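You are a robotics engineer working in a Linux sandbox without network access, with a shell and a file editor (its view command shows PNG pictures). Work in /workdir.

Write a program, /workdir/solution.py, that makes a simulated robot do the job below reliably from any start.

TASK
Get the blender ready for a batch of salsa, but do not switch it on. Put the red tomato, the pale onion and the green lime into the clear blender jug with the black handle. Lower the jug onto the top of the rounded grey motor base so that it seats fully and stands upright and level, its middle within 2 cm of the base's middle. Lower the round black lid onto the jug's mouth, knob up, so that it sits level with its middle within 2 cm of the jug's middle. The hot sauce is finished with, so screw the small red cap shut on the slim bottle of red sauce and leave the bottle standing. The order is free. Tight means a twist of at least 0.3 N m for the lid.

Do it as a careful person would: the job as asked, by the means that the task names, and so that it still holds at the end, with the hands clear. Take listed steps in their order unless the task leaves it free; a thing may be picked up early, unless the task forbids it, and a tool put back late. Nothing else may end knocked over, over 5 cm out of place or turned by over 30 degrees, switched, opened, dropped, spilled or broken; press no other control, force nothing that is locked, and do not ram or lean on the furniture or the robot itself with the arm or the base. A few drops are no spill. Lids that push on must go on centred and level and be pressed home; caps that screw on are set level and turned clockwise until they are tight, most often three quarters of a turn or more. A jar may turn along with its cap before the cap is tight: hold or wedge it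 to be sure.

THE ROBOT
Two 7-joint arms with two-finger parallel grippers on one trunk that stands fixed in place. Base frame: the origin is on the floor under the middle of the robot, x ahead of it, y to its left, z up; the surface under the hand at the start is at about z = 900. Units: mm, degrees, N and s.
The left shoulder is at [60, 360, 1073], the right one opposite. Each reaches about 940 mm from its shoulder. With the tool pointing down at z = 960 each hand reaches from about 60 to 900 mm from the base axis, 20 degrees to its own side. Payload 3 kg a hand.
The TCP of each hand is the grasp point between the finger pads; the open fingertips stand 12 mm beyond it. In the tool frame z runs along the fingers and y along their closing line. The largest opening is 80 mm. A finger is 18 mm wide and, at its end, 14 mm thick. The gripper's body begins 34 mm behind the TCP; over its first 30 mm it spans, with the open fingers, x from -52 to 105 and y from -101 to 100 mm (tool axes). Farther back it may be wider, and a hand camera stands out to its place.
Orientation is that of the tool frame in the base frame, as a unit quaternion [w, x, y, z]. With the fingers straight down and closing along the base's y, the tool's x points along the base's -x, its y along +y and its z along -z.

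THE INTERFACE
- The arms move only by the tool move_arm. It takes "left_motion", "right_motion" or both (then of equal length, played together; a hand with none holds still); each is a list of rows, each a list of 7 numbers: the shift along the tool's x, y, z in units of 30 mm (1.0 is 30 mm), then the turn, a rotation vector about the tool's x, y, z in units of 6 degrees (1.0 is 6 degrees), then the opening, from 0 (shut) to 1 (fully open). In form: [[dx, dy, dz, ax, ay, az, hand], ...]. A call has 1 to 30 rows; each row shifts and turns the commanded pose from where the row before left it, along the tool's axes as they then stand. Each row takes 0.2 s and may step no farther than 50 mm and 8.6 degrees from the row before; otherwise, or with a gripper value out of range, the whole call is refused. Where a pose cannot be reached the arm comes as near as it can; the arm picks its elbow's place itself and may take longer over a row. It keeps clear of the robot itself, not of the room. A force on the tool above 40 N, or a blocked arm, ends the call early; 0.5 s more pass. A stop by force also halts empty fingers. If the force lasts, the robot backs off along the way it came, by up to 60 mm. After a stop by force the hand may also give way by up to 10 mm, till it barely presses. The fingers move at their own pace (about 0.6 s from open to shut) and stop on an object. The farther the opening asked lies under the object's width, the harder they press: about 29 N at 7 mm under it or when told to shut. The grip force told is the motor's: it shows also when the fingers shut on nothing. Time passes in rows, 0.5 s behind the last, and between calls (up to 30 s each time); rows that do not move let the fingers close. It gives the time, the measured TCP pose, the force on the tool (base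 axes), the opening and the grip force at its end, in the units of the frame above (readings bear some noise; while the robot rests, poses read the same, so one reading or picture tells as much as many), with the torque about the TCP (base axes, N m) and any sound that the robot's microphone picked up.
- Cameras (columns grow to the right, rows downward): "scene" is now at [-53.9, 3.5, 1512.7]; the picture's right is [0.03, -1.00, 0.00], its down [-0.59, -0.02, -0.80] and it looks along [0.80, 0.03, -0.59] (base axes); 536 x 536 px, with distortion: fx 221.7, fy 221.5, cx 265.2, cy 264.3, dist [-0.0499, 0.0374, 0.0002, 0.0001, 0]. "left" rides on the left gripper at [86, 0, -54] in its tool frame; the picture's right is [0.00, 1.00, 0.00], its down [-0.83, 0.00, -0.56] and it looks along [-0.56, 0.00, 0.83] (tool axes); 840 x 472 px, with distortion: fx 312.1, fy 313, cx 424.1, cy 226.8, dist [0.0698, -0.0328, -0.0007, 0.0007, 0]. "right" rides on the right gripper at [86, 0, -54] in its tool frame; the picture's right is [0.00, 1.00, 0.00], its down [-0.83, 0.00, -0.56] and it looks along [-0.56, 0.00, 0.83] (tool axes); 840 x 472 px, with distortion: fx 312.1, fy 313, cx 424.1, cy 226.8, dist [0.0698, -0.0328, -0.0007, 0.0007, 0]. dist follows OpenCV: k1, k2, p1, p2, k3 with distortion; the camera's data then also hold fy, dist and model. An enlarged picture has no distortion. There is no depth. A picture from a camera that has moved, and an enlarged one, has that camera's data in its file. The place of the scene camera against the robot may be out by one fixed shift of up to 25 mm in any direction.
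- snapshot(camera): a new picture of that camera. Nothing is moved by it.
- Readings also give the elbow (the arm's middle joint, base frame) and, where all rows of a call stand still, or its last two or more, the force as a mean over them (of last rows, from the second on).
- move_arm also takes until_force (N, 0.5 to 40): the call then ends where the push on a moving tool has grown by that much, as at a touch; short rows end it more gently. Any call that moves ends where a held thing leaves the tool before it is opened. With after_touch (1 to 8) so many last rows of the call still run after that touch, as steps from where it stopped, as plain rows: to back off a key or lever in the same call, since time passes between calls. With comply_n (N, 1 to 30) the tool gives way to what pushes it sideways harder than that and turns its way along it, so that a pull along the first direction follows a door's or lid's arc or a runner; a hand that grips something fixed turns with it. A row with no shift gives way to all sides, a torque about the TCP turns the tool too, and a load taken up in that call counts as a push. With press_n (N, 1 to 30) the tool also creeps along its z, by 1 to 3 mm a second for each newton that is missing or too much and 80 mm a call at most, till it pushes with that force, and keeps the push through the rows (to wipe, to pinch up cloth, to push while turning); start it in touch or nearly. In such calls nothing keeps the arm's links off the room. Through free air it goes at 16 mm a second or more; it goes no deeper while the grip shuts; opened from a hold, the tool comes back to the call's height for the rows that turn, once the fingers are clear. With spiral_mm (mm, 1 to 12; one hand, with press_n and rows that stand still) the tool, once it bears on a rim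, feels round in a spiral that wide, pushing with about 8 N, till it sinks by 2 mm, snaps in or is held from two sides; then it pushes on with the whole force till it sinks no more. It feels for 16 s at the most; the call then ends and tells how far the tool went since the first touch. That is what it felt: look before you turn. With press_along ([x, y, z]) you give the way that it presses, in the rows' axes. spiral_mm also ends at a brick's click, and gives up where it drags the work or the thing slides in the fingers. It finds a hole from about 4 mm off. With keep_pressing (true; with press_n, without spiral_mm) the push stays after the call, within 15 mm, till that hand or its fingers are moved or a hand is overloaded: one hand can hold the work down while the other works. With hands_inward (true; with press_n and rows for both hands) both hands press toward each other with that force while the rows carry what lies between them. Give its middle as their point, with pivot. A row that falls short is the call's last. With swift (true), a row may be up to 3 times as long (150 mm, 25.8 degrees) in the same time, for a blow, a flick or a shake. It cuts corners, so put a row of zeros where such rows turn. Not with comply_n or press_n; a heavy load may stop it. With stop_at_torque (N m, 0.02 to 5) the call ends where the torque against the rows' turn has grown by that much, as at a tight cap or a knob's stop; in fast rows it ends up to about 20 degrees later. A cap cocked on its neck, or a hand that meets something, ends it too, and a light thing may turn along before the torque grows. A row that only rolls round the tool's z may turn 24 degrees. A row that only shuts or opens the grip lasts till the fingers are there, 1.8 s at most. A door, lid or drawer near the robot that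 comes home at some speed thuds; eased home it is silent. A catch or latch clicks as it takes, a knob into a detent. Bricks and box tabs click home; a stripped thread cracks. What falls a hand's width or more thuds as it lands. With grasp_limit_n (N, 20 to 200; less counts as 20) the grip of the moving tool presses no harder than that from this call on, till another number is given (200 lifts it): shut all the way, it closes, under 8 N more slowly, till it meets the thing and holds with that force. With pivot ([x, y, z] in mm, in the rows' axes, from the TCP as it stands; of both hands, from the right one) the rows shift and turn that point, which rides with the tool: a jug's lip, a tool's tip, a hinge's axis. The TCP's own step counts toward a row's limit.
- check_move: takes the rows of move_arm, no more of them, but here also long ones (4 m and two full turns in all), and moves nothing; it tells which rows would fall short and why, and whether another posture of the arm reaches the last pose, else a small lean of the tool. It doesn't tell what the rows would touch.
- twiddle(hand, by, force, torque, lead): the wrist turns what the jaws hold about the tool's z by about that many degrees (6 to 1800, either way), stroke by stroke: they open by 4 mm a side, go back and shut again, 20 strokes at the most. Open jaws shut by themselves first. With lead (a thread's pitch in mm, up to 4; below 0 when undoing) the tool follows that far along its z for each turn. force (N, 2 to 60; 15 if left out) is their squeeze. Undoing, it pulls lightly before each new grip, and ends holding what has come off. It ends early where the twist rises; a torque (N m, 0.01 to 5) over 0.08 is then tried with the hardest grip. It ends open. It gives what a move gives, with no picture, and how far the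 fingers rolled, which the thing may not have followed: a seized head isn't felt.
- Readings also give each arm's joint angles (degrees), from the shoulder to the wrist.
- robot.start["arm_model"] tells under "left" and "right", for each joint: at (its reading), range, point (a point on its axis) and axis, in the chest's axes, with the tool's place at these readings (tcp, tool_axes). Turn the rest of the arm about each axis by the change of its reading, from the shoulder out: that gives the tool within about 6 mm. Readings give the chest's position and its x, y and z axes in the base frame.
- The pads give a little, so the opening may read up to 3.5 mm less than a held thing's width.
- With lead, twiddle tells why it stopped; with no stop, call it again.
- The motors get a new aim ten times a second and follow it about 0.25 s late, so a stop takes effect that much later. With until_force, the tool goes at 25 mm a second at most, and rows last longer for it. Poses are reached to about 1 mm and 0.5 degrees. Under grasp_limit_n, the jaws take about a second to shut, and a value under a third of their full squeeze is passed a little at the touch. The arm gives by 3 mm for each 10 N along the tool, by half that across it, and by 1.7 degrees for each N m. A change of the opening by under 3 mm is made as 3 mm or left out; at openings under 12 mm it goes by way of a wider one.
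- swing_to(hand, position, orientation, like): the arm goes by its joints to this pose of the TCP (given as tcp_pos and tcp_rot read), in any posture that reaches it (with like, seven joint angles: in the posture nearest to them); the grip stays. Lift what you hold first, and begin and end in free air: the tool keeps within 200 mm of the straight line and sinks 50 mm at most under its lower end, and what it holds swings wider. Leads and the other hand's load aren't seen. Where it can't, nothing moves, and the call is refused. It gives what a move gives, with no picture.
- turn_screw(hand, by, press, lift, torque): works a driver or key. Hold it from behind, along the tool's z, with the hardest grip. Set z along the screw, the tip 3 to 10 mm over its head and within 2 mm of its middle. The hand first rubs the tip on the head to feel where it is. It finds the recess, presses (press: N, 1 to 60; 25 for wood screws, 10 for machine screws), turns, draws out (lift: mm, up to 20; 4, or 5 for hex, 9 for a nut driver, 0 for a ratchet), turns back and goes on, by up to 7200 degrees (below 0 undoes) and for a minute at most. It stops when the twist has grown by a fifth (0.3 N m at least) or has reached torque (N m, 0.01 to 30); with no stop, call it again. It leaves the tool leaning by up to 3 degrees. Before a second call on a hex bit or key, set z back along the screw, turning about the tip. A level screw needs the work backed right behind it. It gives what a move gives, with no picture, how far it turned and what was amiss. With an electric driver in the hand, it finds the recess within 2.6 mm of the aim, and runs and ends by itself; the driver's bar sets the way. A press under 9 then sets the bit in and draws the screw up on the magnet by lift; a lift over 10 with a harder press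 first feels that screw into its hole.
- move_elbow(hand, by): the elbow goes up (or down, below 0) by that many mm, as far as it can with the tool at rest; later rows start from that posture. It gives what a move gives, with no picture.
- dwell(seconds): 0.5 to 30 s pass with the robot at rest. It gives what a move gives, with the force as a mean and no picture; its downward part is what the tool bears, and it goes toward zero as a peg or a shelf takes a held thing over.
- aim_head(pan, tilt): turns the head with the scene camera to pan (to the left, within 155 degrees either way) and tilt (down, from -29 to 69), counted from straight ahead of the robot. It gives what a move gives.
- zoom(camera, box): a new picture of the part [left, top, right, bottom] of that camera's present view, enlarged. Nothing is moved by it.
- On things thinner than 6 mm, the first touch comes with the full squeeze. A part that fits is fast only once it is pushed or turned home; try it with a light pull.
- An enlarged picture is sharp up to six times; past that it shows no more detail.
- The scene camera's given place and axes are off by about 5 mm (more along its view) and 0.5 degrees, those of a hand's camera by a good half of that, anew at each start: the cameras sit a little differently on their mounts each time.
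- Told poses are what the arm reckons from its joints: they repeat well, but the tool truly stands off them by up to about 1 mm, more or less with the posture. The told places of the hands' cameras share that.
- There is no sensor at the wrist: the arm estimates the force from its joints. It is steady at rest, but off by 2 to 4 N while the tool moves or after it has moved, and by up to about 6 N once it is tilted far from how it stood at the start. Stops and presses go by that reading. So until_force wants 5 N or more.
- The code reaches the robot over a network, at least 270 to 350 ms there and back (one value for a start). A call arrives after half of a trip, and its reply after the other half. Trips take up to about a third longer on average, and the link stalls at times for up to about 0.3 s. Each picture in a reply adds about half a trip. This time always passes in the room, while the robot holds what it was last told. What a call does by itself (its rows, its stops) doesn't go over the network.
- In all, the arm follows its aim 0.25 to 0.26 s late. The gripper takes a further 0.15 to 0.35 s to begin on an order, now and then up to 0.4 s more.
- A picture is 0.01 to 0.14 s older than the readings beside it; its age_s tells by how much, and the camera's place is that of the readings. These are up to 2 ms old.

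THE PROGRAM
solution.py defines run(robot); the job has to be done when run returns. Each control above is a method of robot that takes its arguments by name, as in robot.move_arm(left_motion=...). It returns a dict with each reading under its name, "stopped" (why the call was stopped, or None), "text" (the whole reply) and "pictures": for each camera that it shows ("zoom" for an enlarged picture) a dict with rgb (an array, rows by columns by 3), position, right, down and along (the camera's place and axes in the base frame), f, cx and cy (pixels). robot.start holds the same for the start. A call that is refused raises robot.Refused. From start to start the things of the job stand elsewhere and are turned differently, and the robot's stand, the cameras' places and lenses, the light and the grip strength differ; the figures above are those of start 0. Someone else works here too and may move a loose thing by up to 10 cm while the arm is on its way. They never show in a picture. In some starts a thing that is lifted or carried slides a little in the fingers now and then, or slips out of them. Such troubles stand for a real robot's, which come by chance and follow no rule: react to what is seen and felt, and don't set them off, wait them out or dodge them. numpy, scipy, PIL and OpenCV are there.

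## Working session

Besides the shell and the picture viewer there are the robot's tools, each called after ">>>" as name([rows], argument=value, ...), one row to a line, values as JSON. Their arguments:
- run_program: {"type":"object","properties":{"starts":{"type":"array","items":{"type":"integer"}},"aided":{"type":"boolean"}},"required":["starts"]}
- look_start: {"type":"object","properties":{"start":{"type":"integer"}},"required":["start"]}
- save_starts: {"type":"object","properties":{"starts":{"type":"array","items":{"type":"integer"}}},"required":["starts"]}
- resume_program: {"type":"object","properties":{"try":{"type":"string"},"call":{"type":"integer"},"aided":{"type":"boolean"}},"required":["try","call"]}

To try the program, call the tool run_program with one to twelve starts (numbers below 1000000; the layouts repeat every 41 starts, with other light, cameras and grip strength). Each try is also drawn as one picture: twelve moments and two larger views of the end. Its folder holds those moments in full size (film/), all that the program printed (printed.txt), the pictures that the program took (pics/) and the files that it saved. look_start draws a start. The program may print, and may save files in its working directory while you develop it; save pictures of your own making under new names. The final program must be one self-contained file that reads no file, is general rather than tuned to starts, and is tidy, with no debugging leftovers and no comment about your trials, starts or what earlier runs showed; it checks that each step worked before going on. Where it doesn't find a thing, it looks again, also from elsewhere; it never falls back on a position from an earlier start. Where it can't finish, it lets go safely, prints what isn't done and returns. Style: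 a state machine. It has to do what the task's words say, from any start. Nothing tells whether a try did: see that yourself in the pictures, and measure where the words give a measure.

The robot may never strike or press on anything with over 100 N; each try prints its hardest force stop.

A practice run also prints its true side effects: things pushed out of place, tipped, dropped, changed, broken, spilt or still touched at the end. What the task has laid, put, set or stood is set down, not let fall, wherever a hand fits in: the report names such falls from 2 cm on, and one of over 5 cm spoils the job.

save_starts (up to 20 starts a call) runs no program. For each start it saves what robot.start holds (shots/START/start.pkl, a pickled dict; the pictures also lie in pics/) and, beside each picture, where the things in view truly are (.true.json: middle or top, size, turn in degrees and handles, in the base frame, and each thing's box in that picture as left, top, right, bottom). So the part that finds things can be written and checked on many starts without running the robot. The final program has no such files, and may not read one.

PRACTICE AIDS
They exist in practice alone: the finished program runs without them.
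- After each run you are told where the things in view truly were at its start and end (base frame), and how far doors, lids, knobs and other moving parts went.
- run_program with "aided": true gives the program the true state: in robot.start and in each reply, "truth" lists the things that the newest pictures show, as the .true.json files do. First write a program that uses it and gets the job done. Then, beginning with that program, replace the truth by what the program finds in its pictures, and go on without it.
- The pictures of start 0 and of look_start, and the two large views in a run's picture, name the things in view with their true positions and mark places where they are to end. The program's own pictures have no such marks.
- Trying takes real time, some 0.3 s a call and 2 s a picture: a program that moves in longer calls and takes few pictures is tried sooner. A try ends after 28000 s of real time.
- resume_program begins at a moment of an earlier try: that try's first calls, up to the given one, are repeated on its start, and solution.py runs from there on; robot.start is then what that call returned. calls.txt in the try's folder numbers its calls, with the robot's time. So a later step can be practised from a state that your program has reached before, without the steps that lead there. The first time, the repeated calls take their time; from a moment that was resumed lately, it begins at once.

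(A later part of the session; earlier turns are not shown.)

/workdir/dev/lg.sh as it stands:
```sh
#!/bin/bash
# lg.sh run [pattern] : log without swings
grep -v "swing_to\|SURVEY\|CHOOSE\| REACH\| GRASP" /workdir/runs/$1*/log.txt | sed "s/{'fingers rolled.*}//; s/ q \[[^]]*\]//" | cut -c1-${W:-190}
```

```bash
cd /workdir; W=200 dev/lg.sh 020_start5 | grep -A14 "PLAN.* tomato" ; W=200 dev/lg.sh 020_start5 | grep -B7 -A1 "TROUBLE"; echo; W=200 dev/lg.sh 020_start2 | grep -B6 -A8 "TROUBLE"; echo;  W=200 dev/lg.sh 020_start4 | grep -B4 -A6 "TROUBLE"
```

```text
 79  168.6 PLAN jug tomato -> jug left cost 37 lean 0.0 place [ 399.2 -165.3  929. ] end [ 660.2   99.9 1266.9] cpu 2
 82  179.2     move_arm left [ 399.5 -165.2 1019.2] op 80.0 gf 0.1 F [ 1.9 -1.   0.4]    
 83  179.2   SEE tomato 0.63 at [ 401.5 -164.3  900. ] moved [2.3 1.  0. ] err [-0.5 -0.3  0. ] tilt 0
 84  183.1     move_arm left [ 401.9 -164.   959.4] op 80.0 gf 0.1 F [ 0.5 -1.2  2.8]    
 85  183.1   SEE tomato 0.51 at [ 400.2 -164.6  900. ] moved [-1.3 -0.3  0. ] err [-1.8 -0.6  0. ] tilt 0
 86  185.8     move_arm left [ 400.7 -164.4  929.4] op 80.0 gf 0.0 F [1.  0.3 1.2]    
 87  185.8   SEE tomato 0.70 at [ 399.8 -164.1  900. ] moved [-0.4  0.4  0. ] err [-2.2 -0.1  0. ] tilt 0
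 88  187.9     move_arm left [ 400.7 -164.4  929.1] op 56.2 gf 19.5 F [1.  0.5 1.6]  stopped in row 2 (left hand): the held thing left the tool; the commanded pose is now the measured one  
 89  189.1     move_arm left [ 400.6 -164.4  929.1] op 61.4 gf 0.2 F [1.3 0.  1.4]    
 90  190.5     move_arm left [ 400.7 -164.4  929.1] op 53.4 gf 20.7 F [1.2 0.2 1.3]  stopped in row 2 (left hand): the held thing left the tool; the commanded pose is now the measured one  
 91  191.7     move_arm left [ 400.7 -164.5  929.1] op 58.3 gf 0.1 F [1.3 0.  1.4]    
 92  193.1     move_arm left [ 400.7 -164.4  929.1] op 50.9 gf 23.7 F [1.1 0.2 1.6]  stopped in row 2 (left hand): the held thing left the tool; the commanded pose is now the measured one  
 93  194.3     move_arm left [ 400.7 -164.5  929. ] op 55.3 gf 1.7 F [ 1.3 -0.1  1.4]    
 94  195.8     move_arm left [ 400.7 -164.5  929. ] op 48.3 gf 26.6 F [1.3 0.2 1.3]  stopped in row 2 (left hand): the held thing left the tool; the commanded pose is now the measured one  
 95  197.5     move_arm left [ 400.7 -164.6  929. ] op 52.1 gf 2.6 F [1.2 0.1 1.4]    
157  310.7   SEE cap top 0.88 at [ 528.6 -222.8 1072. ] moved [-1.1  0.4  0. ] err [-0.4 -0.8  1. ] tilt 0
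159  315.0     move_arm right [ 310.3 -330.1 1399.8] op 79.4 gf 0.2 F [ 1.   0.2 -0.6]    
161  315.0   FOUND lid[2 1 0] jug[1 0 0] base[-2 -1  0] bottle[ 1 -1  0] lost set()
161  315.0   CONF lid 0.54 lid 0.00 jug 0.62 jug 0.56 bottle 0.51 bottle 0.51
161  315.0 PLAN jug bottle -> held right cost 13 lean None place [ 528.5 -228.   987. ] end None cpu 1
164  323.6     move_arm right [ 509.9 -303.9 1032. ] op 71.4 gf 0.0 F [-0.7 -0.8  0.8]    
165  323.6   SEE bottle 0.37 at [ 526.6 -237.4  900. ] moved [ -3.1 -14.3   0. ] err [ -2.4 -15.4   0. ] tilt 0
165  323.6 TROUBLE reach the bottle is not where it was expected
165  323.6 RECOVER
--
185  356.6   SEE cap on 0.76 at [ 529.8 -222.3  900. ] moved [ 0.  -0.3  0. ] err [ 0.8 -0.3  0. ] tilt 0
186  359.1     move_arm left [ 530.  -222.  1087.3] op 50.0 gf 0.0 F [1.6 0.5 1.7]    
187  359.1   SEE cap on 0.70 at [ 530.2 -223.6  900. ] moved [ 0.4 -1.3  0. ] err [ 1.2 -1.6  0. ] tilt 0
188  361.5     move_arm left [ 529.6 -222.  1086.9] op 26.8 gf 43.9 F [ 1.1 -0.4  0.4]    
189  389.2     twiddle left [ 528.5 -222.1 1085. ] op 41.6 gf 0.2 F [ 1.  -1.2  0.4]  the twist at the wrist rose to the torque asked for  ['fingers rolled: 276.0', 'strokes: 4']
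190  390.8     move_arm left [ 528.5 -222.1 1085.1] op 49.8 gf 0.1 F [ 0.9 -1.2  0.4]    
191  393.4     move_arm left [ 528.  -221.  1159.8] op 49.8 gf 0.1 F [ 1.7 -1.1  0.1]    
191  393.4 TROUBLE screw the left hand fell short of its pose
191  393.4 RECOVER
--
218  439.2   SEE cap on 0.72 at [ 530.1 -225.5  900. ] moved [0.3 0.  0. ] err [0.1 1.5 0. ] tilt 0
219  442.0     move_arm left [ 530.1 -225.1 1086.7] op 49.8 gf 0.1 F [ 1.  -0.4  0.6]    
220  442.0   SEE cap on 0.63 at [ 530.1 -225.5  900. ] moved [0. 0. 0.] err [0.1 1.5 0. ] tilt 0
221  444.1     move_arm left [ 530.  -225.2 1086.7] op 26.4 gf 43.6 F [ 0.7 -0.5  0.3]    
222  481.1     twiddle left [ 530.7 -226.1 1087.5] op 41.6 gf 0.0 F [ 0.  -0.6  1. ]  the twist at the wrist rose to the torque asked for  ['fingers rolled: 165.0', 'strokes: 5']
223  482.6     move_arm left [ 530.7 -226.1 1087.5] op 49.8 gf 0.1 F [ 0.1 -0.6  0.9]    
224  484.9     move_arm left [ 530.5 -225.5 1142.7] op 49.8 gf 0.0 F [-0.1 -0.6  0.7]    
224  484.9 TROUBLE screw the left hand fell short of its pose
224  484.9 RECOVER

 86  182.2     move_arm right [ 456.3 -250.9  928.4] op 80.0 gf 0.1 F [-0.5 -1.8  0.9]    
 87  182.2   SEE tomato 0.64 at [ 454.9 -251.   900. ] moved [-1.1  0.   0. ] err [-3.1 -1.   0. ] tilt 0
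 88  184.5     move_arm right [ 456.4 -250.5  928.4] op 61.8 gf 4.0 F [-0.5 -1.8  0.6]    
 88  184.5 CARRY
 89  186.0     move_arm right [ 455.7 -250.9  950.9] op 61.8 gf 4.7 F [-0.4 -1.9 -2.3]    
 90  190.2     move_arm right [ 457.8 -252.8 1272.5] op 61.4 gf 3.6 F [ 0.6 -0.6 -1.2]  stopped in row 17 (right hand): the held thing left the tool; the commanded pose is now the measured one  
 90  190.2 TROUBLE carry stopped in row 17 (right hand): the held thing left the tool; the commanded pose is now the measured one
 90  190.2 RECOVER
 91  194.4     move_arm right [ 456.5 -251.8  950.7] op 61.4 gf 3.6 F [ 0.  -2.4 -1.4]    
 92  196.9     move_arm right [ 456.5 -250.5  925.5] op 61.6 gf 4.0 F [ 0.4 -2.9  4. ]    
 93  198.8     move_arm right [ 456.3 -250.4  925.4] op 80.0 gf 0.1 F [-0.8 -2.5  0. ]    
 94  201.0     move_arm right [ 455.7 -250.5  984.4] op 80.0 gf 0.0 F [-0.7 -1.1  0.3]    
 98  204.9   FOUND tomato[-2 -5  5] lid[-1 -2  0] jug[0 1 0] base[ 0 -3  0] bottle[-3 -3  0] cap@[ 751 -254  900] lost set()
 98  204.9   CONF tomato 0.68 tomato 0.73 lid 0.61 lid 0.28 jug 0.61 jug 0.51 bottle 0.02 bottle 0.55 cap 0.71 cap 0.82
 98  204.9 PLAN jug tomato -> jug right cost 36 lean 0.0 place [ 456.9 -255.1  929. ] end [ 644.7  -19.9 1258.9] cpu 2

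181  379.6     move_arm right [496.1 -35.  999.9] op 71.6 gf 0.0 F [-1.5 -0.7 -0.3]    
182  379.6   SEE bottle 0.34 at [495.9   1.5 900. ] moved [0.  4.1 0. ] err [-0.1 -6.5  0. ] tilt 0
183  382.6     move_arm right [496.5  -2.7 986.8] op 71.6 gf 0.0 F [-1.3  0.7  0.8]    
184  382.6   SEE bottle 0.35 at [494.1  12.  900. ] moved [-1.8 10.4  0. ] err [-1.9  4.   0. ] tilt 0
184  382.6 TROUBLE reach the bottle has moved
184  382.6 RECOVER
185  384.4     move_arm right [495.7  -2.6 987.1] op 71.6 gf 0.1 F [-1.1  0.5  0.4]    
186  387.3     move_arm right [ 495.6  -84.5 1026.3] op 71.6 gf 0.0 F [-1.1  2.3 -1.2]    
190  394.9     move_arm right [ 309.9 -329.9 1400.2] op 79.7 gf 0.0 F [ 0.2 -1.9  1.9]    
192  394.9   FOUND lid[0 1 0] jug[0 1 0] base[-2 -2  0] bottle[-2  4  0] lost set()
192  394.9   CONF lid 0.00 lid 0.00 jug 0.60 jug 0.65 bottle 0.53 bottle 0.59
```

```bash
cd /workdir; sed -n 84,90p runs/020_start5/calls.txt | cut -c1-150; cat > solution.py <<'EOF'
def run(robot):
    def show(tag,r): print(tag,'t %.1f'%r['clock'],'op',r['left_opening'],'gf',r['left_grip_force'],'z',r['left_tcp_pos'][2],(r['stopped'] or '')[:60],r.get('sound') or '')
    show('limit',robot.move_arm(left_motion=[[0,0,0,0,0,0,0]]*2,grasp_limit_n=20))
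    for t in (0.5,0.5,1,2,5): show('dwell',robot.dwell(seconds=t))
    show('lift',robot.move_arm(left_motion=[[0,0,-.5,0,0,0,0]]*8))
    for t in (10,20): show('dwell',robot.dwell(seconds=t))
    show('down',robot.move_arm(left_motion=[[0,0,.5,0,0,0,0]]*8))
    for o in (58,61,64,67,80): show('open %d'%o,robot.move_arm(left_motion=[[0,0,0,0,0,0,o/80]]*2))
    show('lift',robot.move_arm(left_motion=[[0,0,-.5,0,0,0,1]]*4))
    robot.snapshot(camera='left')
EOF
```

```text
84 183.1 s move_arm
85 183.4 s snapshot
86 185.8 s move_arm
87 186.1 s snapshot
88 187.9 s move_arm
89 189.1 s move_arm
90 190.5 s move_arm
```

>>> resume_program(try="020_start5", call=87)

```text
start 5: the program ran to its end; ended at 248 s after 17 calls; force stops 0; side effects: tomato broken; picture: runs/021_start5/film.png
truly, at the start (base frame, mm): tomato middle [402.0, -164.0, 925.0], turned -137.0 degrees; blender jug middle [865.0, 87.0, 1003.0], turned -90.0 degrees; onion middle [438.0, 109.0, 939.0], turned 127.0 degrees; lime middle [401.0, -26.0, 923.0], turned -130.0 degrees; blender middle [660.0, 100.0, 975.0], turned -9.0 degrees; blender lid middle [462.0, 276.0, 919.0], turned 77.0 degrees; hot sauce bottle middle [530.0, -223.0, 991.0], turned -3.0 degrees; blender drive middle [660.0, 100.0, 1046.0], turned to -0.6 degrees (shut 0.0, open 180.0); microwave time dial middle [433.0, 411.0, 1057.0], turned to 0.0 degrees (shut 0.0, open 330.0); blender speed dial middle [645.0, 9.0, 985.0], turned to 0.0 degrees (shut 0.0, open 120.0)
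truly, at the end (base frame, mm): tomato middle [402.0, -164.0, 925.0], turned -137.0 degrees; blender jug middle [660.0, 75.0, 1153.0], turned -89.0 degrees; onion middle [637.0, 100.0, 1119.0], turned 22.0 degrees; lime middle [697.0, 96.0, 1137.0], turned 115.0 degrees; blender middle [660.0, 100.0, 975.0], turned -9.0 degrees; blender lid middle [462.0, 276.0, 919.0], turned 77.0 degrees; hot sauce bottle middle [530.0, -223.0, 991.0], turned -3.0 degrees; blender speed dial middle [645.0, 9.0, 985.0], turned to 0.0 degrees (shut 0.0, open 120.0); lid middle [700.0, -200.0, 909.0], turned -90.0 degrees; blender drive middle [660.0, 100.0, 1046.0], turned to -0.6 degrees (shut 0.0, open 180.0)
truly, parts that move: blender drive turns from 0 (shut) to 180 (open) degrees: -0.6 at the start, -0.6 to -0.6 on the way, -0.6 at the end; microwave time dial turns from 0 (shut) to 330 (open) degrees: 0 at the start, 0 to 0 on the way, 0 at the end; blender speed dial turns from 0 (shut) to 120 (open) degrees: 0 at the start, 0 to 0 on the way, 0 at the end; microwave start button slides from 0 (shut) to 2 (open) mm: -0 at the start, -0 to -0 on the way, -0 at the end; microwave stop button slides from 0 (shut) to 2 (open) mm: -0 at the start, -0 to -0 on the way, -0 at the end; microwave door turns from 0 (shut) to 100 (open) degrees: 0 at the start, 0 to 0 on the way, 0 at the end; right steel cupboard sliding door slides from 0 (shut) to 440 (open) mm: 0 at the start, 0 to 0 on the way, 0 at the end
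limit t 188.9 op 58.5 gf 18.8 z 929.3  
dwell t 190.2 op 56.4 gf 16.9 z 929.3  
dwell t 191.5 op 55.5 gf 17.2 z 929.3  
dwell t 193.3 op 55.5 gf 17.7 z 929.3  
dwell t 196.1 op 55.5 gf 16.6 z 929.3  
dwell t 201.9 op 55.5 gf 17.4 z 929.3  
lift t 204.3 op 55.5 gf 17.2 z 1048.8  
dwell t 215.1 op 55.5 gf 17.5 z 1049.0  
dwell t 235.9 op 55.5 gf 17.2 z 1049.0  
down t 238.4 op 55.5 gf 17.3 z 929.1  
open 58 t 240.2 op 58.1 gf 6.7 z 929.1  
open 61 t 241.9 op 61.0 gf 0.7 z 929.0  
open 64 t 243.1 op 63.8 gf 0.1 z 929.0  
open 67 t 244.3 op 66.9 gf 0.0 z 929.0  
open 80 t 245.9 op 80.0 gf 0.1 z 929.0  
lift t 247.6 op 80.0 gf 0.1 z 988.6
```

```bash
cd /workdir; cat > solution.py <<'EOF'
def run(robot):
    def show(tag,r): print(tag,'t %.1f'%r['clock'],'op',r['left_opening'],'gf',r['left_grip_force'],(r['stopped'] or '')[:60],r.get('sound') or '')
    def g(o,n=2): show('cmd %.1f'%o,robot.move_arm(left_motion=[[0,0,0,0,0,0,o/80]]*n))
    for o in (67,66,65,64,63,62,61):
        robot.move_arm(left_motion=[[0,0,0,0,0,0,(o+4)/80]]*2); g(o); show('   dwell',robot.dwell(seconds=1))
    robot.move_arm(left_motion=[[0,0,0,0,0,0,1]]*2)
    show('lift',robot.move_arm(left_motion=[[0,0,-.5,0,0,0,1]]*4))
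EOF
```

```text
(no output)
```

>>> resume_program(try="020_start5", call=87)

```text
start 5: the program ran to its end; ended at 223 s after 23 calls; force stops 0; side effects: tomato broken; picture: runs/022_start5/film.png
truly, at the start (base frame, mm): tomato middle [402.0, -164.0, 925.0], turned -137.0 degrees; blender jug middle [865.0, 87.0, 1003.0], turned -90.0 degrees; onion middle [438.0, 109.0, 939.0], turned 127.0 degrees; lime middle [401.0, -26.0, 923.0], turned -130.0 degrees; blender middle [660.0, 100.0, 975.0], turned -9.0 degrees; blender lid middle [462.0, 276.0, 919.0], turned 77.0 degrees; hot sauce bottle middle [530.0, -223.0, 991.0], turned -3.0 degrees; blender drive middle [660.0, 100.0, 1046.0], turned to -0.6 degrees (shut 0.0, open 180.0); microwave time dial middle [433.0, 411.0, 1057.0], turned to 0.0 degrees (shut 0.0, open 330.0); blender speed dial middle [645.0, 9.0, 985.0], turned to 0.0 degrees (shut 0.0, open 120.0)
truly, at the end (base frame, mm): tomato middle [402.0, -164.0, 925.0], turned -137.0 degrees; blender jug middle [660.0, 75.0, 1153.0], turned -89.0 degrees; onion middle [637.0, 100.0, 1119.0], turned 22.0 degrees; lime middle [697.0, 96.0, 1137.0], turned 115.0 degrees; blender middle [660.0, 100.0, 975.0], turned -9.0 degrees; blender lid middle [462.0, 276.0, 919.0], turned 77.0 degrees; hot sauce bottle middle [530.0, -223.0, 991.0], turned -3.0 degrees; blender speed dial middle [645.0, 9.0, 985.0], turned to 0.0 degrees (shut 0.0, open 120.0); lid middle [700.0, -200.0, 909.0], turned -90.0 degrees
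truly, parts that move: blender drive turns from 0 (shut) to 180 (open) degrees: -0.6 at the start, -0.6 to -0.6 on the way, -0.6 at the end; microwave time dial turns from 0 (shut) to 330 (open) degrees: 0 at the start, 0 to 0 on the way, 0 at the end; blender speed dial turns from 0 (shut) to 120 (open) degrees: 0 at the start, 0 to 0 on the way, 0 at the end
cmd 67.0 t 189.1 op 67.1 gf 0.0  
   dwell t 190.9 op 67.1 gf 0.0  
cmd 66.0 t 194.3 op 66.1 gf 0.1  
   dwell t 196.1 op 66.1 gf 0.3  
cmd 65.0 t 198.7 op 63.6 gf 2.6  
   dwell t 200.5 op 63.6 gf 3.7  
cmd 64.0 t 203.9 op 64.2 gf 2.6 stopped in row 2 (left hand): the held thing left the tool;  
   dwell t 205.7 op 64.2 gf 2.5  
cmd 63.0 t 208.9 op 62.1 gf 5.9 stopped in row 2 (left hand): the held thing left the tool;  
   dwell t 210.7 op 62.3 gf 6.3  
cmd 62.0 t 213.3 op 56.4 gf 17.9 stopped in row 2 (left hand): the held thing left the tool;  
   dwell t 215.1 op 61.9 gf 0.7  
cmd 61.0 t 218.0 op 61.2 gf 1.4  
   dwell t 219.8 op 61.2 gf 1.3  
lift t 223.0 op 80.0 gf 0.0
```

```bash
cd /workdir; cat > solution.py <<'EOF'
def run(robot):
    def show(r): return 'op %.1f gf %.1f %s'%(r['left_opening'],r['left_grip_force'],'STOP' if r['stopped'] else '')
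    def g(o,n=2): return show(robot.move_arm(left_motion=[[0,0,0,0,0,0,o/80]]*n))
    for i in range(16):
        g(80 if i%2 else 68); print(i,g(64),'|',show(robot.dwell(seconds=0.5)))
    g(80)
    robot.move_arm(left_motion=[[0,0,-.5,0,0,0,1]]*4)
EOF
```

```text
(no output)
```

>>> resume_program(try="020_start5", call=87)

```text
start 5: the program ran to its end; ended at 259 s after 50 calls; force stops 0; side effects: none; picture: runs/023_start5/film.png
truly, at the start (base frame, mm): tomato middle [402.0, -164.0, 925.0], turned -137.0 degrees; blender jug middle [865.0, 87.0, 1003.0], turned -90.0 degrees; onion middle [438.0, 109.0, 939.0], turned 127.0 degrees; lime middle [401.0, -26.0, 923.0], turned -130.0 degrees; blender middle [660.0, 100.0, 975.0], turned -9.0 degrees; blender lid middle [462.0, 276.0, 919.0], turned 77.0 degrees; hot sauce bottle middle [530.0, -223.0, 991.0], turned -3.0 degrees; blender drive middle [660.0, 100.0, 1046.0], turned to -0.6 degrees (shut 0.0, open 180.0); microwave time dial middle [433.0, 411.0, 1057.0], turned to 0.0 degrees (shut 0.0, open 330.0); blender speed dial middle [645.0, 9.0, 985.0], turned to 0.0 degrees (shut 0.0, open 120.0)
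truly, at the end (base frame, mm): tomato middle [402.0, -164.0, 925.0], turned -137.0 degrees; blender jug middle [660.0, 75.0, 1153.0], turned -89.0 degrees; onion middle [637.0, 100.0, 1119.0], turned 22.0 degrees; lime middle [697.0, 96.0, 1137.0], turned 115.0 degrees; blender middle [660.0, 100.0, 975.0], turned -9.0 degrees; blender lid middle [462.0, 276.0, 919.0], turned 77.0 degrees; hot sauce bottle middle [530.0, -223.0, 991.0], turned -3.0 degrees; blender speed dial middle [645.0, 9.0, 985.0], turned to 0.0 degrees (shut 0.0, open 120.0); lid middle [700.0, -200.0, 909.0], turned -90.0 degrees
truly, parts that move: blender drive turns from 0 (shut) to 180 (open) degrees: -0.6 at the start, -0.6 to -0.6 on the way, -0.6 at the end; microwave time dial turns from 0 (shut) to 330 (open) degrees: 0 at the start, 0 to 0 on the way, 0 at the end; blender speed dial turns from 0 (shut) to 120 (open) degrees: 0 at the start, 0 to 0 on the way, 0 at the end
0 op 63.5 gf 3.5 STOP | op 63.5 gf 3.5 
1 op 63.3 gf 3.3 STOP | op 63.3 gf 4.1 
2 op 63.5 gf 3.5 STOP | op 63.5 gf 3.7 
3 op 63.5 gf 4.1 STOP | op 63.5 gf 3.4 
4 op 63.6 gf 2.7 STOP | op 63.6 gf 3.4 
5 op 64.2 gf 2.2  | op 64.2 gf 2.5 
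6 op 63.5 gf 3.6 STOP | op 63.5 gf 3.7 
7 op 64.0 gf 2.3 STOP | op 64.0 gf 2.1 
8 op 63.5 gf 3.4 STOP | op 63.5 gf 3.9 
9 op 58.0 gf 17.7 STOP | op 63.6 gf 0.1 
10 op 63.6 gf 0.1  | op 63.6 gf 0.1 
11 op 63.6 gf 0.0  | op 63.6 gf 0.1 
12 op 63.6 gf 0.0  | op 63.6 gf 0.1 
13 op 63.6 gf 0.0  | op 63.6 gf 0.1 
14 op 63.6 gf 0.0  | op 63.6 gf 0.1 
15 op 63.6 gf 0.2  | op 63.6 gf 0.1
```

```bash
cd /workdir; cat > solution.py <<'EOF'
def run(robot):
    def show(r): return '%.1f/%.1f%s'%(r['left_opening'],r['left_grip_force'],'S' if r['stopped'] else '')
    def g(o,n=2): return robot.move_arm(left_motion=[[0,0,0,0,0,0,o/80]]*n)
    for i in range(24):
        o=65.8-0.1*(i%6); out=''
        while o>58:
            g(o+4); r=g(o); out+=' %.1f: %s'%(o,show(r))
            if r['stopped']: r=g(o); out+='>'+show(r)
            if r['left_grip_force']>1.9: break
            o-=0.6
        print(i,out)
    g(80)
    robot.move_arm(left_motion=[[0,0,-.5,0,0,0,1]]*4)
EOF
```

```text
(no output)
```

>>> resume_program(try="020_start5", call=87)

```text
start 5: the program ran to its end; ended at 839 s after 438 calls; force stops 0; side effects: tomato broken; picture: runs/024_start5/film.png
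truly, at the start (base frame, mm): tomato middle [402.0, -164.0, 925.0], turned -137.0 degrees; blender jug middle [865.0, 87.0, 1003.0], turned -90.0 degrees; onion middle [438.0, 109.0, 939.0], turned 127.0 degrees; lime middle [401.0, -26.0, 923.0], turned -130.0 degrees; blender middle [660.0, 100.0, 975.0], turned -9.0 degrees; blender lid middle [462.0, 276.0, 919.0], turned 77.0 degrees; hot sauce bottle middle [530.0, -223.0, 991.0], turned -3.0 degrees; blender drive middle [660.0, 100.0, 1046.0], turned to -0.6 degrees (shut 0.0, open 180.0); microwave time dial middle [433.0, 411.0, 1057.0], turned to 0.0 degrees (shut 0.0, open 330.0); blender speed dial middle [645.0, 9.0, 985.0], turned to 0.0 degrees (shut 0.0, open 120.0)
truly, at the end (base frame, mm): tomato middle [401.0, -163.0, 925.0], turned -136.0 degrees; blender jug middle [660.0, 75.0, 1153.0], turned -89.0 degrees; onion middle [637.0, 100.0, 1119.0], turned 22.0 degrees; lime middle [697.0, 96.0, 1137.0], turned 115.0 degrees; blender middle [660.0, 100.0, 975.0], turned -9.0 degrees; blender lid middle [462.0, 276.0, 919.0], turned 77.0 degrees; hot sauce bottle middle [530.0, -223.0, 991.0], turned -3.0 degrees; blender speed dial middle [645.0, 9.0, 985.0], turned to 0.0 degrees (shut 0.0, open 120.0); lid middle [700.0, -200.0, 909.0], turned -90.0 degrees
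truly, parts that move: blender drive turns from 0 (shut) to 180 (open) degrees: -0.6 at the start, -0.6 to -0.6 on the way, -0.6 at the end; microwave time dial turns from 0 (shut) to 330 (open) degrees: 0 at the start, 0 to 0 on the way, 0 at the end; blender speed dial turns from 0 (shut) to 120 (open) degrees: 0 at the start, 0 to 0 on the way, 0 at the end
3.5/0.1 62.5: 62.5/0.5 61.9: 61.9/1.5S>61.9/1.8 61.3: 61.4/2.0
10  65.4: 65.4/0.0 64.8: 64.2/0.1 64.2: 64.2/0.1 63.6: 63.3/0.1 63.0: 63.3/0.0 62.4: 62.5/0.1 61.8: 61.8/1.2 61.2: 61.4/2.0S>61.4/2.5
11  65.3: 65.4/0.1 64.7: 64.2/0.2 64.1: 64.2/0.0 63.5: 63.3/0.1 62.9: 63.3/0.0 62.3: 62.5/0.9 61.7: 61.8/1.6 61.1: 61.4/1.8 60.5: 61.0/3.0
12  65.8: 65.9/0.0 65.2: 65.0/0.0 64.6: 65.0/0.0 64.0: 63.8/0.0 63.4: 63.8/0.0 62.8: 63.1/0.7 62.2: 62.1/0.8 61.6: 61.6/1.4S>61.6/1.7 61.0: 61.2/2.3
13  65.7: 66.1/0.1 65.1: 65.2/0.0 64.5: 64.0/0.0 63.9: 64.0/0.1 63.3: 63.3/0.5 62.7: 63.3/0.0 62.1: 62.5/0.1 61.5: 61.6/1.0 60.9: 61.0/1.7 60.3: 60.4/2.0
14  65.6: 65.4/0.1 65.0: 65.4/0.1 64.4: 64.4/0.1 63.8: 63.5/0.1 63.2: 63.5/0.0 62.6: 62.3/0.0 62.0: 62.3/0.0 61.4: 61.4/0.0 60.8: 60.6/0.8 60.2: 60.0/1.9S>60.0/2.0
15  65.5: 65.2/0.0 64.9: 65.2/0.1 64.3: 64.0/0.0 63.7: 64.0/0.1 63.1: 63.1/0.1 62.5: 62.1/0.1 61.9: 62.1/0.1 61.3: 61.2/0.7 60.7: 59.3/2.2
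16  65.4: 65.2/0.1 64.8: 65.2/0.2 64.2: 64.2/0.1 63.6: 63.3/0.1 63.0: 63.3/0.1 62.4: 62.1/0.1 61.8: 62.1/0.0 61.2: 61.4/0.4 60.6: 60.6/1.4 60.0: 60.0/1.6 59.4: 59.5/3.3
17  65.3: 65.5/0.0 64.7: 64.4/0.0 64.1: 64.4/0.0 63.5: 63.5/0.0 62.9: 62.5/0.0 62.3: 62.5/0.2 61.7: 61.6/0.2 61.1: 59.3/3.1
18  65.8: 65.7/0.1 65.2: 64.8/0.1 64.6: 64.8/0.1 64.0: 63.6/0.1 63.4: 63.6/0.1 62.8: 62.7/0.2 62.2: 61.8/0.0 61.6: 61.8/0.1 61.0: 61.0/1.0 60.4: 60.2/1.0 59.8: 54.5/19.9S>60.2/0.1 59.2: 59.5/0.8 58.6: 58.7/1.1
19  65.7: 65.7/0.0 65.1: 64.8/0.1 64.5: 64.8/0.0 63.9: 63.8/0.0 63.3: 63.8/0.1 62.7: 62.9/0.2 62.1: 61.8/0.1 61.5: 61.8/0.0 60.9: 60.8/0.0 60.3: 60.8/0.1 59.7: 59.9/0.6 59.1: 59.1/1.1 58.5: 58.3/1.5S>58.3/1.1
20  65.6: 65.4/0.0 65.0: 65.4/0.1 64.4: 64.4/0.1 63.8: 63.5/0.1 63.2: 63.5/0.1 62.6: 62.3/0.1 62.0: 62.3/0.0 61.4: 61.4/0.0 60.8: 60.4/0.1 60.2: 60.4/0.0 59.6: 59.5/0.4 59.0: 58.7/1.4 58.4: 57.4/3.5S>57.4/3.4
21  65.5: 65.4/0.0 64.9: 65.4/0.0 64.3: 64.2/0.1 63.7: 63.3/0.0 63.1: 63.3/0.0 62.5: 62.3/0.1 61.9: 62.3/0.1 61.3: 61.4/0.0 60.7: 60.2/0.1 60.1: 60.2/0.0 59.5: 59.5/1.1 58.9: 58.7/0.9S>58.7/1.1 58.3: 57.2/3.9
22  65.4: 65.4/0.0 64.8: 65.4/0.0 64.2: 64.2/0.2 63.6: 63.3/0.0 63.0: 63.3/0.1 62.4: 62.3/0.1 61.8: 62.3/0.1 61.2: 61.4/0.0 60.6: 60.2/0.2 60.0: 60.2/0.1 59.4: 59.5/0.3 58.8: 58.7/1.0S>58.7/1.3 58.2: 58.1/2.0S>58.1/2.1
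23  65.3: 65.2/0.1 64.7: 65.2/0.2 64.1: 64.0/0.0 63.5: 63.1/0.0 62.9: 63.1/0.0 62.3: 62.1/0.1 61.7: 62.1/0.1 61.1: 61.2/0.1 60.5: 60.0/0.1 59.9: 60.0/0.1 59.3: 59.3/0.5 58.7: 58.5/1.6 58.1: 58.1/2.1S>58.1/2.1
```

```bash
cd /workdir; head -10 runs/024_start5/printed.txt; grep -h -A3 " GRASP" runs/020_start*/log.txt | grep -E "op (5[0-9]|6[0-6])\.[0-9] gf ([0-9]|1[0-9])\." | sed "s/ q \[[^]]*\]//" | cut -c1-130
```

```text
0  65.8: 66.1/0.8 65.2: 65.4/0.7 64.6: 64.8/1.6S>64.8/1.9 64.0: 64.2/2.7
1  65.7: 65.5/1.0 65.1: 63.6/3.0
2  65.6: 65.7/0.6 65.0: 65.2/1.1S>65.2/1.4 64.4: 64.4/2.2
3  65.5: 65.4/0.0 64.9: 64.4/0.5 64.3: 64.6/0.1 63.7: 63.6/0.4 63.1: 62.9/0.9 62.5: 61.4/3.0S>61.4/3.4
4  65.4: 65.4/0.0 64.8: 64.4/0.0 64.2: 64.4/0.1 63.6: 63.6/0.2 63.0: 62.9/1.4 62.4: 61.4/2.7
5  65.3: 65.4/0.0 64.7: 64.4/0.1 64.1: 64.4/0.1 63.5: 63.5/0.5 62.9: 62.9/1.3 62.3: 61.4/2.9
6  65.8: 65.4/0.1 65.2: 65.4/0.1 64.6: 64.4/0.1 64.0: 64.4/0.1 63.4: 63.6/0.6 62.8: 62.9/1.1S>62.9/1.9 62.2: 62.3/2.2S>62.3/2.2
7  65.7: 65.4/0.0 65.1: 65.4/0.0 64.5: 64.2/0.0 63.9: 64.2/0.1 63.3: 63.3/0.1 62.7: 63.3/0.0 62.1: 60.6/2.5
8  65.6: 65.5/0.0 65.0: 64.6/0.0 64.4: 64.6/0.1 63.8: 63.6/0.1 63.2: 63.6/0.0 62.6: 62.7/0.7 62.0: 61.9/0.8S>61.9/1.3 61.4: 61.4/1.7S>61.6/2.2
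9  65.5: 65.5/0.0 64.9: 64.4/0.1 64.3: 64.4/0.0 63.7: 63.5/0.1 63.1: 63.5/0.1 62.5: 62.5/0.5 61.9: 61.9/1.5S>61.9/1.8 61.3: 61.4/2.0
224  481.7     move_arm right [ 521.  -209.9  929.2] op 62.2 gf 3.0 F [ 0.3 -0.9  2.5]    
225  483.1     move_arm right [ 521.6 -209.1  950.9] op 61.8 gf 2.8 F [ 1.2 -0.4 -1.2]    
162  340.3     move_arm right [ 424.2 -241.1  929.1] op 57.1 gf 16.6 F [-2.6 -0.3  1. ]  stopped in row 2 (right hand): the held t
163  341.5     move_arm right [ 424.1 -241.1  929.1] op 61.8 gf 1.1 F [-2.8 -0.3  1.1]   {'fingers rolled': 252.0, 'strokes': 5} 
164  343.1     move_arm right [ 424.  -241.1  929. ] op 59.2 gf 5.0 F [-2.7 -0.4  1.1]   {'fingers rolled': 252.0, 'strokes': 5} 
 88  184.5     move_arm right [ 456.4 -250.5  928.4] op 61.8 gf 4.0 F [-0.5 -1.8  0.6]    
 89  186.0     move_arm right [ 455.7 -250.9  950.9] op 61.8 gf 4.7 F [-0.4 -1.9 -2.3]    
107  223.2     move_arm right [ 456.5 -250.9  929.4] op 61.3 gf 4.0 F [-0.3 -2.5 -0.1]  stopped in row 2 (right hand): the held th
108  224.4     move_arm right [ 456.5 -250.9  929.4] op 61.3 gf 4.0 F [-0.4 -2.5 -0.2]    
 91  203.0     move_arm right [ 543.2 -231.   929.1] op 62.3 gf 2.2 F [-0.8  0.2  2.4]  stopped in row 2 (right hand): the held th
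 92  204.2     move_arm right [ 543.2 -231.   929.1] op 62.5 gf 2.8 F [-0.7  0.2  2.5]    
 88  187.9     move_arm left [ 400.7 -164.4  929.1] op 56.2 gf 19.5 F [1.  0.5 1.6]  stopped in row 2 (left hand): the held thing 
 89  189.1     move_arm left [ 400.6 -164.4  929.1] op 61.4 gf 0.2 F [1.3 0.  1.4]    
```

```bash
cd /workdir; cat dev/sh.py; sed -n 1,30p dev/rv.py; grep -h "SEE bottle\|SEE neck\|SEE cap on" runs/020_start[1-5]/log.txt | cut -c1-120; grep -n "^18[5-9]\|^19[01]" runs/020_start5/log.txt | grep "move_arm\|twid" | cut -c1-150
```

```text
exec(open('/workdir/dev/rv.py').read().split("if __name__")[0])
ims=[]
for a in sys.argv[1:]:
    run,n=a.split(':'); v=rview(run,int(n)); im=np.clip(v.rgb[...,::-1]*1.3,0,255).astype(np.uint8)
    cv2.putText(im,a,(5,20),0,.6,(0,255,255),2); ims.append(im)
sheet(ims,2)
exec(open('/workdir/dev/vlib.py').read())
import glob
def shots(run): return {int(k):v for k,v in json.load(open(glob.glob(f'/workdir/runs/{run}*')[0]+'/shots.json')).items()}
def rview(run,n,S=None):
    S=S or shots(run); s=S[n]; d=glob.glob(f'/workdir/runs/{run}*')[0]
    F=[f[:-4] for f in sorted(glob.glob(d+'/pics/*.png'),key=lambda f:int(f.split('/')[-1].split('_')[0])) if '/000_' not in f]; c=load(F[sorted(S).index(n)]); v=View(c,s['shift'],np.array(s['cast'],np.float32)); v.rgb=c['rgb']; v.T=s['truth']; v.s=s; return v
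def draw(v,name,place,yaw,col=(0,255,255),im=None):
    im=v.rgb[...,::-1].copy() if im is None else im
    for c,w,cl in (SHAPES[name] if isinstance(name,str) else name):
        P,_=v.outline(place+cl@spin(UP,yaw).T,48)
        for u in v.project(P): cv2.circle(im,(int(round(u[0])),int(round(u[1]))),1,col,-1)
    return im
if __name__=='__main__':
    run,name=sys.argv[1:3]; ims=[]
    for n in map(int,sys.argv[3:]):
        v=rview(run,n); p=true_place(v.T,name)
        im=v.rgb[...,::-1].copy() if p is None else draw(v,name,p,v.T[NAMES[name]]['yaw'])
        cv2.putText(im,str(n),(5,20),0,.7,(0,255,255),2); ims.append(im)
    sheet(ims,2)
 20   53.8   SEE neck 0.60 at [ 596.7 -217.2  900. ] moved [2.2 1.3 0. ] err [-0.3 -0.2  0. ] tilt 0
 42   88.5   SEE bottle 0.39 at [ 594.3 -217.9  900. ] moved [-2.3 -0.8  0. ] err [-1.7  0.1  0. ] tilt 0
 44   92.3   SEE bottle 0.35 at [ 591.5 -218.7  900. ] moved [-2.9 -0.8  0. ] err [-4.5 -0.7  0. ] tilt 0
 46   94.9   SEE bottle 0.32 at [ 592.1 -217.8  900. ] moved [0.7 0.9 0. ] err [-3.9  0.2  0. ] tilt 0
 50  100.9   SEE cap on 0.85 at [ 594.7 -216.3  900. ] moved [2.6 1.6 0. ] err [-0.3 -0.3  0. ] tilt 0
 52  103.1   SEE cap on 0.86 at [ 595.  -216.3  900. ] moved [0.3 0.  0. ] err [-0.  -0.3  0. ] tilt 0
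 54  105.8   SEE cap on 0.87 at [ 594.8 -215.8  900. ] moved [-0.2  0.4  0. ] err [-0.2  0.2  0. ] tilt 0
 59  147.4   SEE cap on 0.80 at [ 596.1 -214.8  900. ] moved [1.3 1.  0. ] err [-0.9  0.2  0. ] tilt 0
166  326.4   SEE neck 0.58 at [ 656.2 -224.7  900. ] moved [2.8 3.  0. ] err [0.2 0.3 0. ] tilt 0
193  370.6   SEE bottle 0.48 at [ 654.9 -225.7  900. ] moved [-1.3 -1.   0. ] err [-0.1 -0.7  0. ] tilt 0
195  374.4   SEE bottle 0.47 at [ 651.2 -227.5  900. ] moved [-3.6 -1.8  0. ] err [-3.8 -2.5  0. ] tilt 0
197  377.1   SEE bottle 0.38 at [ 652.1 -227.5  900. ] moved [0.9 0.  0. ] err [-2.9 -2.5  0. ] tilt 0
202  385.3   SEE cap on 0.86 at [ 655.5 -226.7  900. ] moved [3.4 0.8 0. ] err [-0.5 -0.7  0. ] tilt 0
204  387.4   SEE cap on 0.86 at [ 655.5 -226.5  900. ] moved [0.  0.3 0. ] err [-0.5 -0.5  0. ] tilt 0
206  390.3   SEE cap on 0.86 at [ 655.3 -226.3  900. ] moved [-0.2  0.2  0. ] err [-0.7 -0.3  0. ] tilt 0
211  424.9   SEE cap on 0.76 at [ 654.1 -226.4  900. ] moved [-1.2 -0.2  0. ] err [-2.9 -1.4  0. ] tilt 1
133  295.9   SEE bottle 0.35 at [ 563.6 -120.6  900. ] moved [1.3 0.3 0. ] err [-1.4 -1.6  0. ] tilt 0
135  299.9   SEE bottle 0.38 at [ 563.6 -119.8  900. ] moved [0.  0.8 0. ] err [-1.4 -0.8  0. ] tilt 0
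137  302.8   SEE bottle 0.40 at [ 563.6 -119.4  900. ] moved [0.  0.4 0. ] err [-1.4 -0.4  0. ] tilt 0
146  318.4   SEE bottle 0.38 at [495.7   6.6 900. ] moved [ 0.7 -0.4  0. ] err [-1.3 -1.4  0. ] tilt 0
166  351.6   SEE neck 0.59 at [495.9   7.  900. ] moved [0.2 0.3 0. ] err [-1.1 -1.   0. ] tilt 0
180  375.9   SEE bottle 0.35 at [495.9  -2.6 900. ] moved [ 0.  -9.6  0. ] err [ -0.1 -10.6   0. ] tilt 0
182  379.6   SEE bottle 0.34 at [495.9   1.5 900. ] moved [0.  4.1 0. ] err [-0.1 -6.5  0. ] tilt 0
184  382.6   SEE bottle 0.35 at [494.1  12.  900. ] moved [-1.8 10.4  0. ] err [-1.9  4.   0. ] tilt 0
198  408.4   SEE bottle 0.42 at [495.7   9.4 900. ] moved [ 1.6 -2.6  0. ] err [-0.3  1.4  0. ] tilt 0
200  412.3   SEE bottle 0.33 at [495.4  10.4 900. ] moved [-0.3  1.   0. ] err [-0.6  2.4  0. ] tilt 0
202  415.1   SEE bottle 0.34 at [495.   11.1 900. ] moved [-0.4  0.7  0. ] err [-1.   3.1  0. ] tilt 0
206  422.0   SEE cap on 0.80 at [493.7   8.  900. ] moved [-1.3 -3.1  0. ] err [-1.3 -0.   0. ] tilt 0
208  424.2   SEE cap on 0.80 at [493.9   8.2 900. ] moved [0.3 0.3 0. ] err [-1.1  0.2  0. ] tilt 0
210  426.9   SEE cap on 0.71 at [493.9   7.1 900. ] moved [ 0.  -1.1  0. ] err [-1.1 -0.9  0. ] tilt 0
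215  470.5   SEE cap on 0.79 at [494.1   7.9 900. ] moved [0.2 0.8 0. ] err [-0.9 -1.1  0. ] tilt 1
230  501.8   SEE cap on 0.71 at [495.1  10.8 900. ] moved [1.  2.9 0. ] err [0.1 0.8 0. ] tilt 0
232  505.8   SEE cap on 0.67 at [495.1  10.8 900. ] moved [0. 0. 0.] err [0.1 0.8 0. ] tilt 0
234  508.6   SEE cap on 0.72 at [494.  11. 900.] moved [-1.1  0.2  0. ] err [-1.  1.  0.] tilt 0
243  523.9   SEE cap on 0.71 at [ 563.6 -120.5  900. ] moved [ 0.  -1.1  0. ] err [0.6 0.5 0. ] tilt 0
152  301.7   SEE neck 0.38 at [ 529.7 -223.2  900. ] moved [1.3 1.2 0. ] err [-0.3 -0.2  0. ] tilt 0
165  323.6   SEE bottle 0.37 at [ 526.6 -237.4  900. ] moved [ -3.1 -14.3   0. ] err [ -2.4 -15.4   0. ] tilt 0
174  339.1   SEE bottle 0.45 at [ 529.2 -234.8  900. ] moved [  1.  -11.7   0. ] err [  0.2 -12.8   0. ] tilt 0
176  342.4   SEE bottle 0.53 at [ 529.5 -226.   900. ] moved [0.3 8.8 0. ] err [ 0.5 -4.   0. ] tilt 0
178  345.3   SEE bottle 0.43 at [ 529.3 -224.9  900. ] moved [-0.2  1.1  0. ] err [ 0.3 -2.9  0. ] tilt 0
183  354.4   SEE cap on 0.77 at [ 529.8 -222.1  900. ] moved [0.5 2.9 0. ] err [ 0.8 -0.1  0. ] tilt 0
185  356.6   SEE cap on 0.76 at [ 529.8 -222.3  900. ] moved [ 0.  -0.3  0. ] err [ 0.8 -0.3  0. ] tilt 0
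187  359.1   SEE cap on 0.70 at [ 530.2 -223.6  900. ] moved [ 0.4 -1.3  0. ] err [ 1.2 -1.6  0. ] tilt 0
206  421.1   SEE bottle 0.46 at [ 529.7 -229.6  900. ] moved [-0.5 -6.   0. ] err [ 0.7 -2.6  0. ] tilt 0
208  424.7   SEE bottle 0.47 at [ 529.4 -228.8  900. ] moved [-0.3  0.8  0. ] err [ 0.4 -1.8  0. ] tilt 0
210  427.5   SEE bottle 0.42 at [ 529.9 -228.4  900. ] moved [0.4 0.4 0. ] err [ 0.9 -1.4  0. ] tilt 0
216  437.1   SEE cap on 0.74 at [ 529.9 -225.5  900. ] moved [0.  2.9 0. ] err [-0.1  1.5  0. ] tilt 0
218  439.2   SEE cap on 0.72 at [ 530.1 -225.5  900. ] moved [0.3 0.  0. ] err [0.1 1.5 0. ] tilt 0
220  442.0   SEE cap on 0.63 at [ 530.1 -225.5  900. ] moved [0. 0. 0.] err [0.1 1.5 0. ] tilt 0
241  514.7   SEE bottle 0.31 at [ 532.2 -228.9  900. ] moved [ 2.1 -3.4  0. ] err [ 2.2 -2.9  0. ] tilt 0
243  518.6   SEE bottle 0.37 at [ 530.7 -222.4  900. ] moved [-1.6  6.5  0. ] err [0.7 3.6 0. ] tilt 0
245  521.0   SEE bottle 0.34 at [ 530.2 -222.6  900. ] moved [-0.4 -0.2  0. ] err [0.2 3.4 0. ] tilt 0
249  528.0   SEE cap on 0.83 at [ 531.8 -226.3  900. ] moved [ 1.6 -3.6  0. ] err [ 0.8 -1.3  0. ] tilt 0
251  530.1   SEE cap on 0.80 at [ 531.8 -226.3  900. ] moved [0. 0. 0.] err [ 0.8 -1.3  0. ] tilt 0
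253  532.8   SEE cap on 0.73 at [ 532.  -226.7  900. ] moved [ 0.2 -0.4  0. ] err [ 1.  -1.7  0. ] tilt 0
258  576.4   SEE cap on 0.81 at [ 531.2 -226.2  900. ] moved [-0.8  0.5  0. ] err [ 0.2 -0.2  0. ] tilt 0
258:186  359.1     move_arm left [ 530.  -222.  1087.3] op 50.0 gf 0.0 F [1.6 0.5 1.7] q [ 43  41  15  57 -10  83 -25]    
260:188  361.5     move_arm left [ 529.6 -222.  1086.9] op 26.8 gf 43.9 F [ 1.1 -0.4  0.4] q [ 43  41  15  56  -9  83 -25]    
261:189  389.2     twiddle left [ 528.5 -222.1 1085. ] op 41.6 gf 0.2 F [ 1.  -1.2  0.4] q [ 38  42  22  58 -15  83 -76]  the twist at the wrist rose 
262:190  390.8     move_arm left [ 528.5 -222.1 1085.1] op 49.8 gf 0.1 F [ 0.9 -1.2  0.4] q [ 38  42  22  58 -15  83 -76]   {'fingers rolled': 276.0, 
263:191  393.4     move_arm left [ 528.  -221.  1159.8] op 49.8 gf 0.1 F [ 1.7 -1.1  0.1] q [ 46  54  20  24 -16 103 -79]   {'fingers rolled': 276.0, 
```

```bash
cd /workdir; python3 dev/rv.py 020_start0 bottle 8 17; cp v/a.png v/b.png; python3 dev/rv.py 020_start5 bottle 165 176 178 243; python3 -c "
import cv2,numpy as np
a=cv2.imread('v/a.png');b=cv2.imread('v/b.png');cv2.imwrite('v/a.png',np.vstack([b,a]))"; grep "^1[78][0-9] \|^19[0-2] " runs/020_start5/log.txt | grep "left" | cut -c1-130 | head -12
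```

```text
180  350.5     swing_to left [ 520.3   91.6 1344.9] op 80.0 gf 0.1 F [0.4 1.2 0.6] q [ 23   3  10  73  -5 106 -22] dq 3   
181  352.8     swing_to left [ 528.  -223.9 1132.1] op 80.0 gf 0.1 F [ 1.5 -0.2  0.6] q [ 45  45  14  43 -10  93 -25] dq 1   
182  354.4     move_arm left [ 528.3 -223.7 1132.5] op 50.0 gf 0.0 F [ 1.5 -0.1  0.4] q [ 45  45  14  43 -10  93 -25]    
184  356.6     move_arm left [ 529.8 -221.6 1116.5] op 50.0 gf 0.0 F [ 0.5 -1.7  0.7] q [ 44  43  14  49 -10  89 -26]    
186  359.1     move_arm left [ 530.  -222.  1087.3] op 50.0 gf 0.0 F [1.6 0.5 1.7] q [ 43  41  15  57 -10  83 -25]    
188  361.5     move_arm left [ 529.6 -222.  1086.9] op 26.8 gf 43.9 F [ 1.1 -0.4  0.4] q [ 43  41  15  56  -9  83 -25]    
189  389.2     twiddle left [ 528.5 -222.1 1085. ] op 41.6 gf 0.2 F [ 1.  -1.2  0.4] q [ 38  42  22  58 -15  83 -76]  the twist at
190  390.8     move_arm left [ 528.5 -222.1 1085.1] op 49.8 gf 0.1 F [ 0.9 -1.2  0.4] q [ 38  42  22  58 -15  83 -76]   {'fingers 
191  393.4     move_arm left [ 528.  -221.  1159.8] op 49.8 gf 0.1 F [ 1.7 -1.1  0.1] q [ 46  54  20  24 -16 103 -79]   {'fingers 
191  393.4 TROUBLE screw the left hand fell short of its pose
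```

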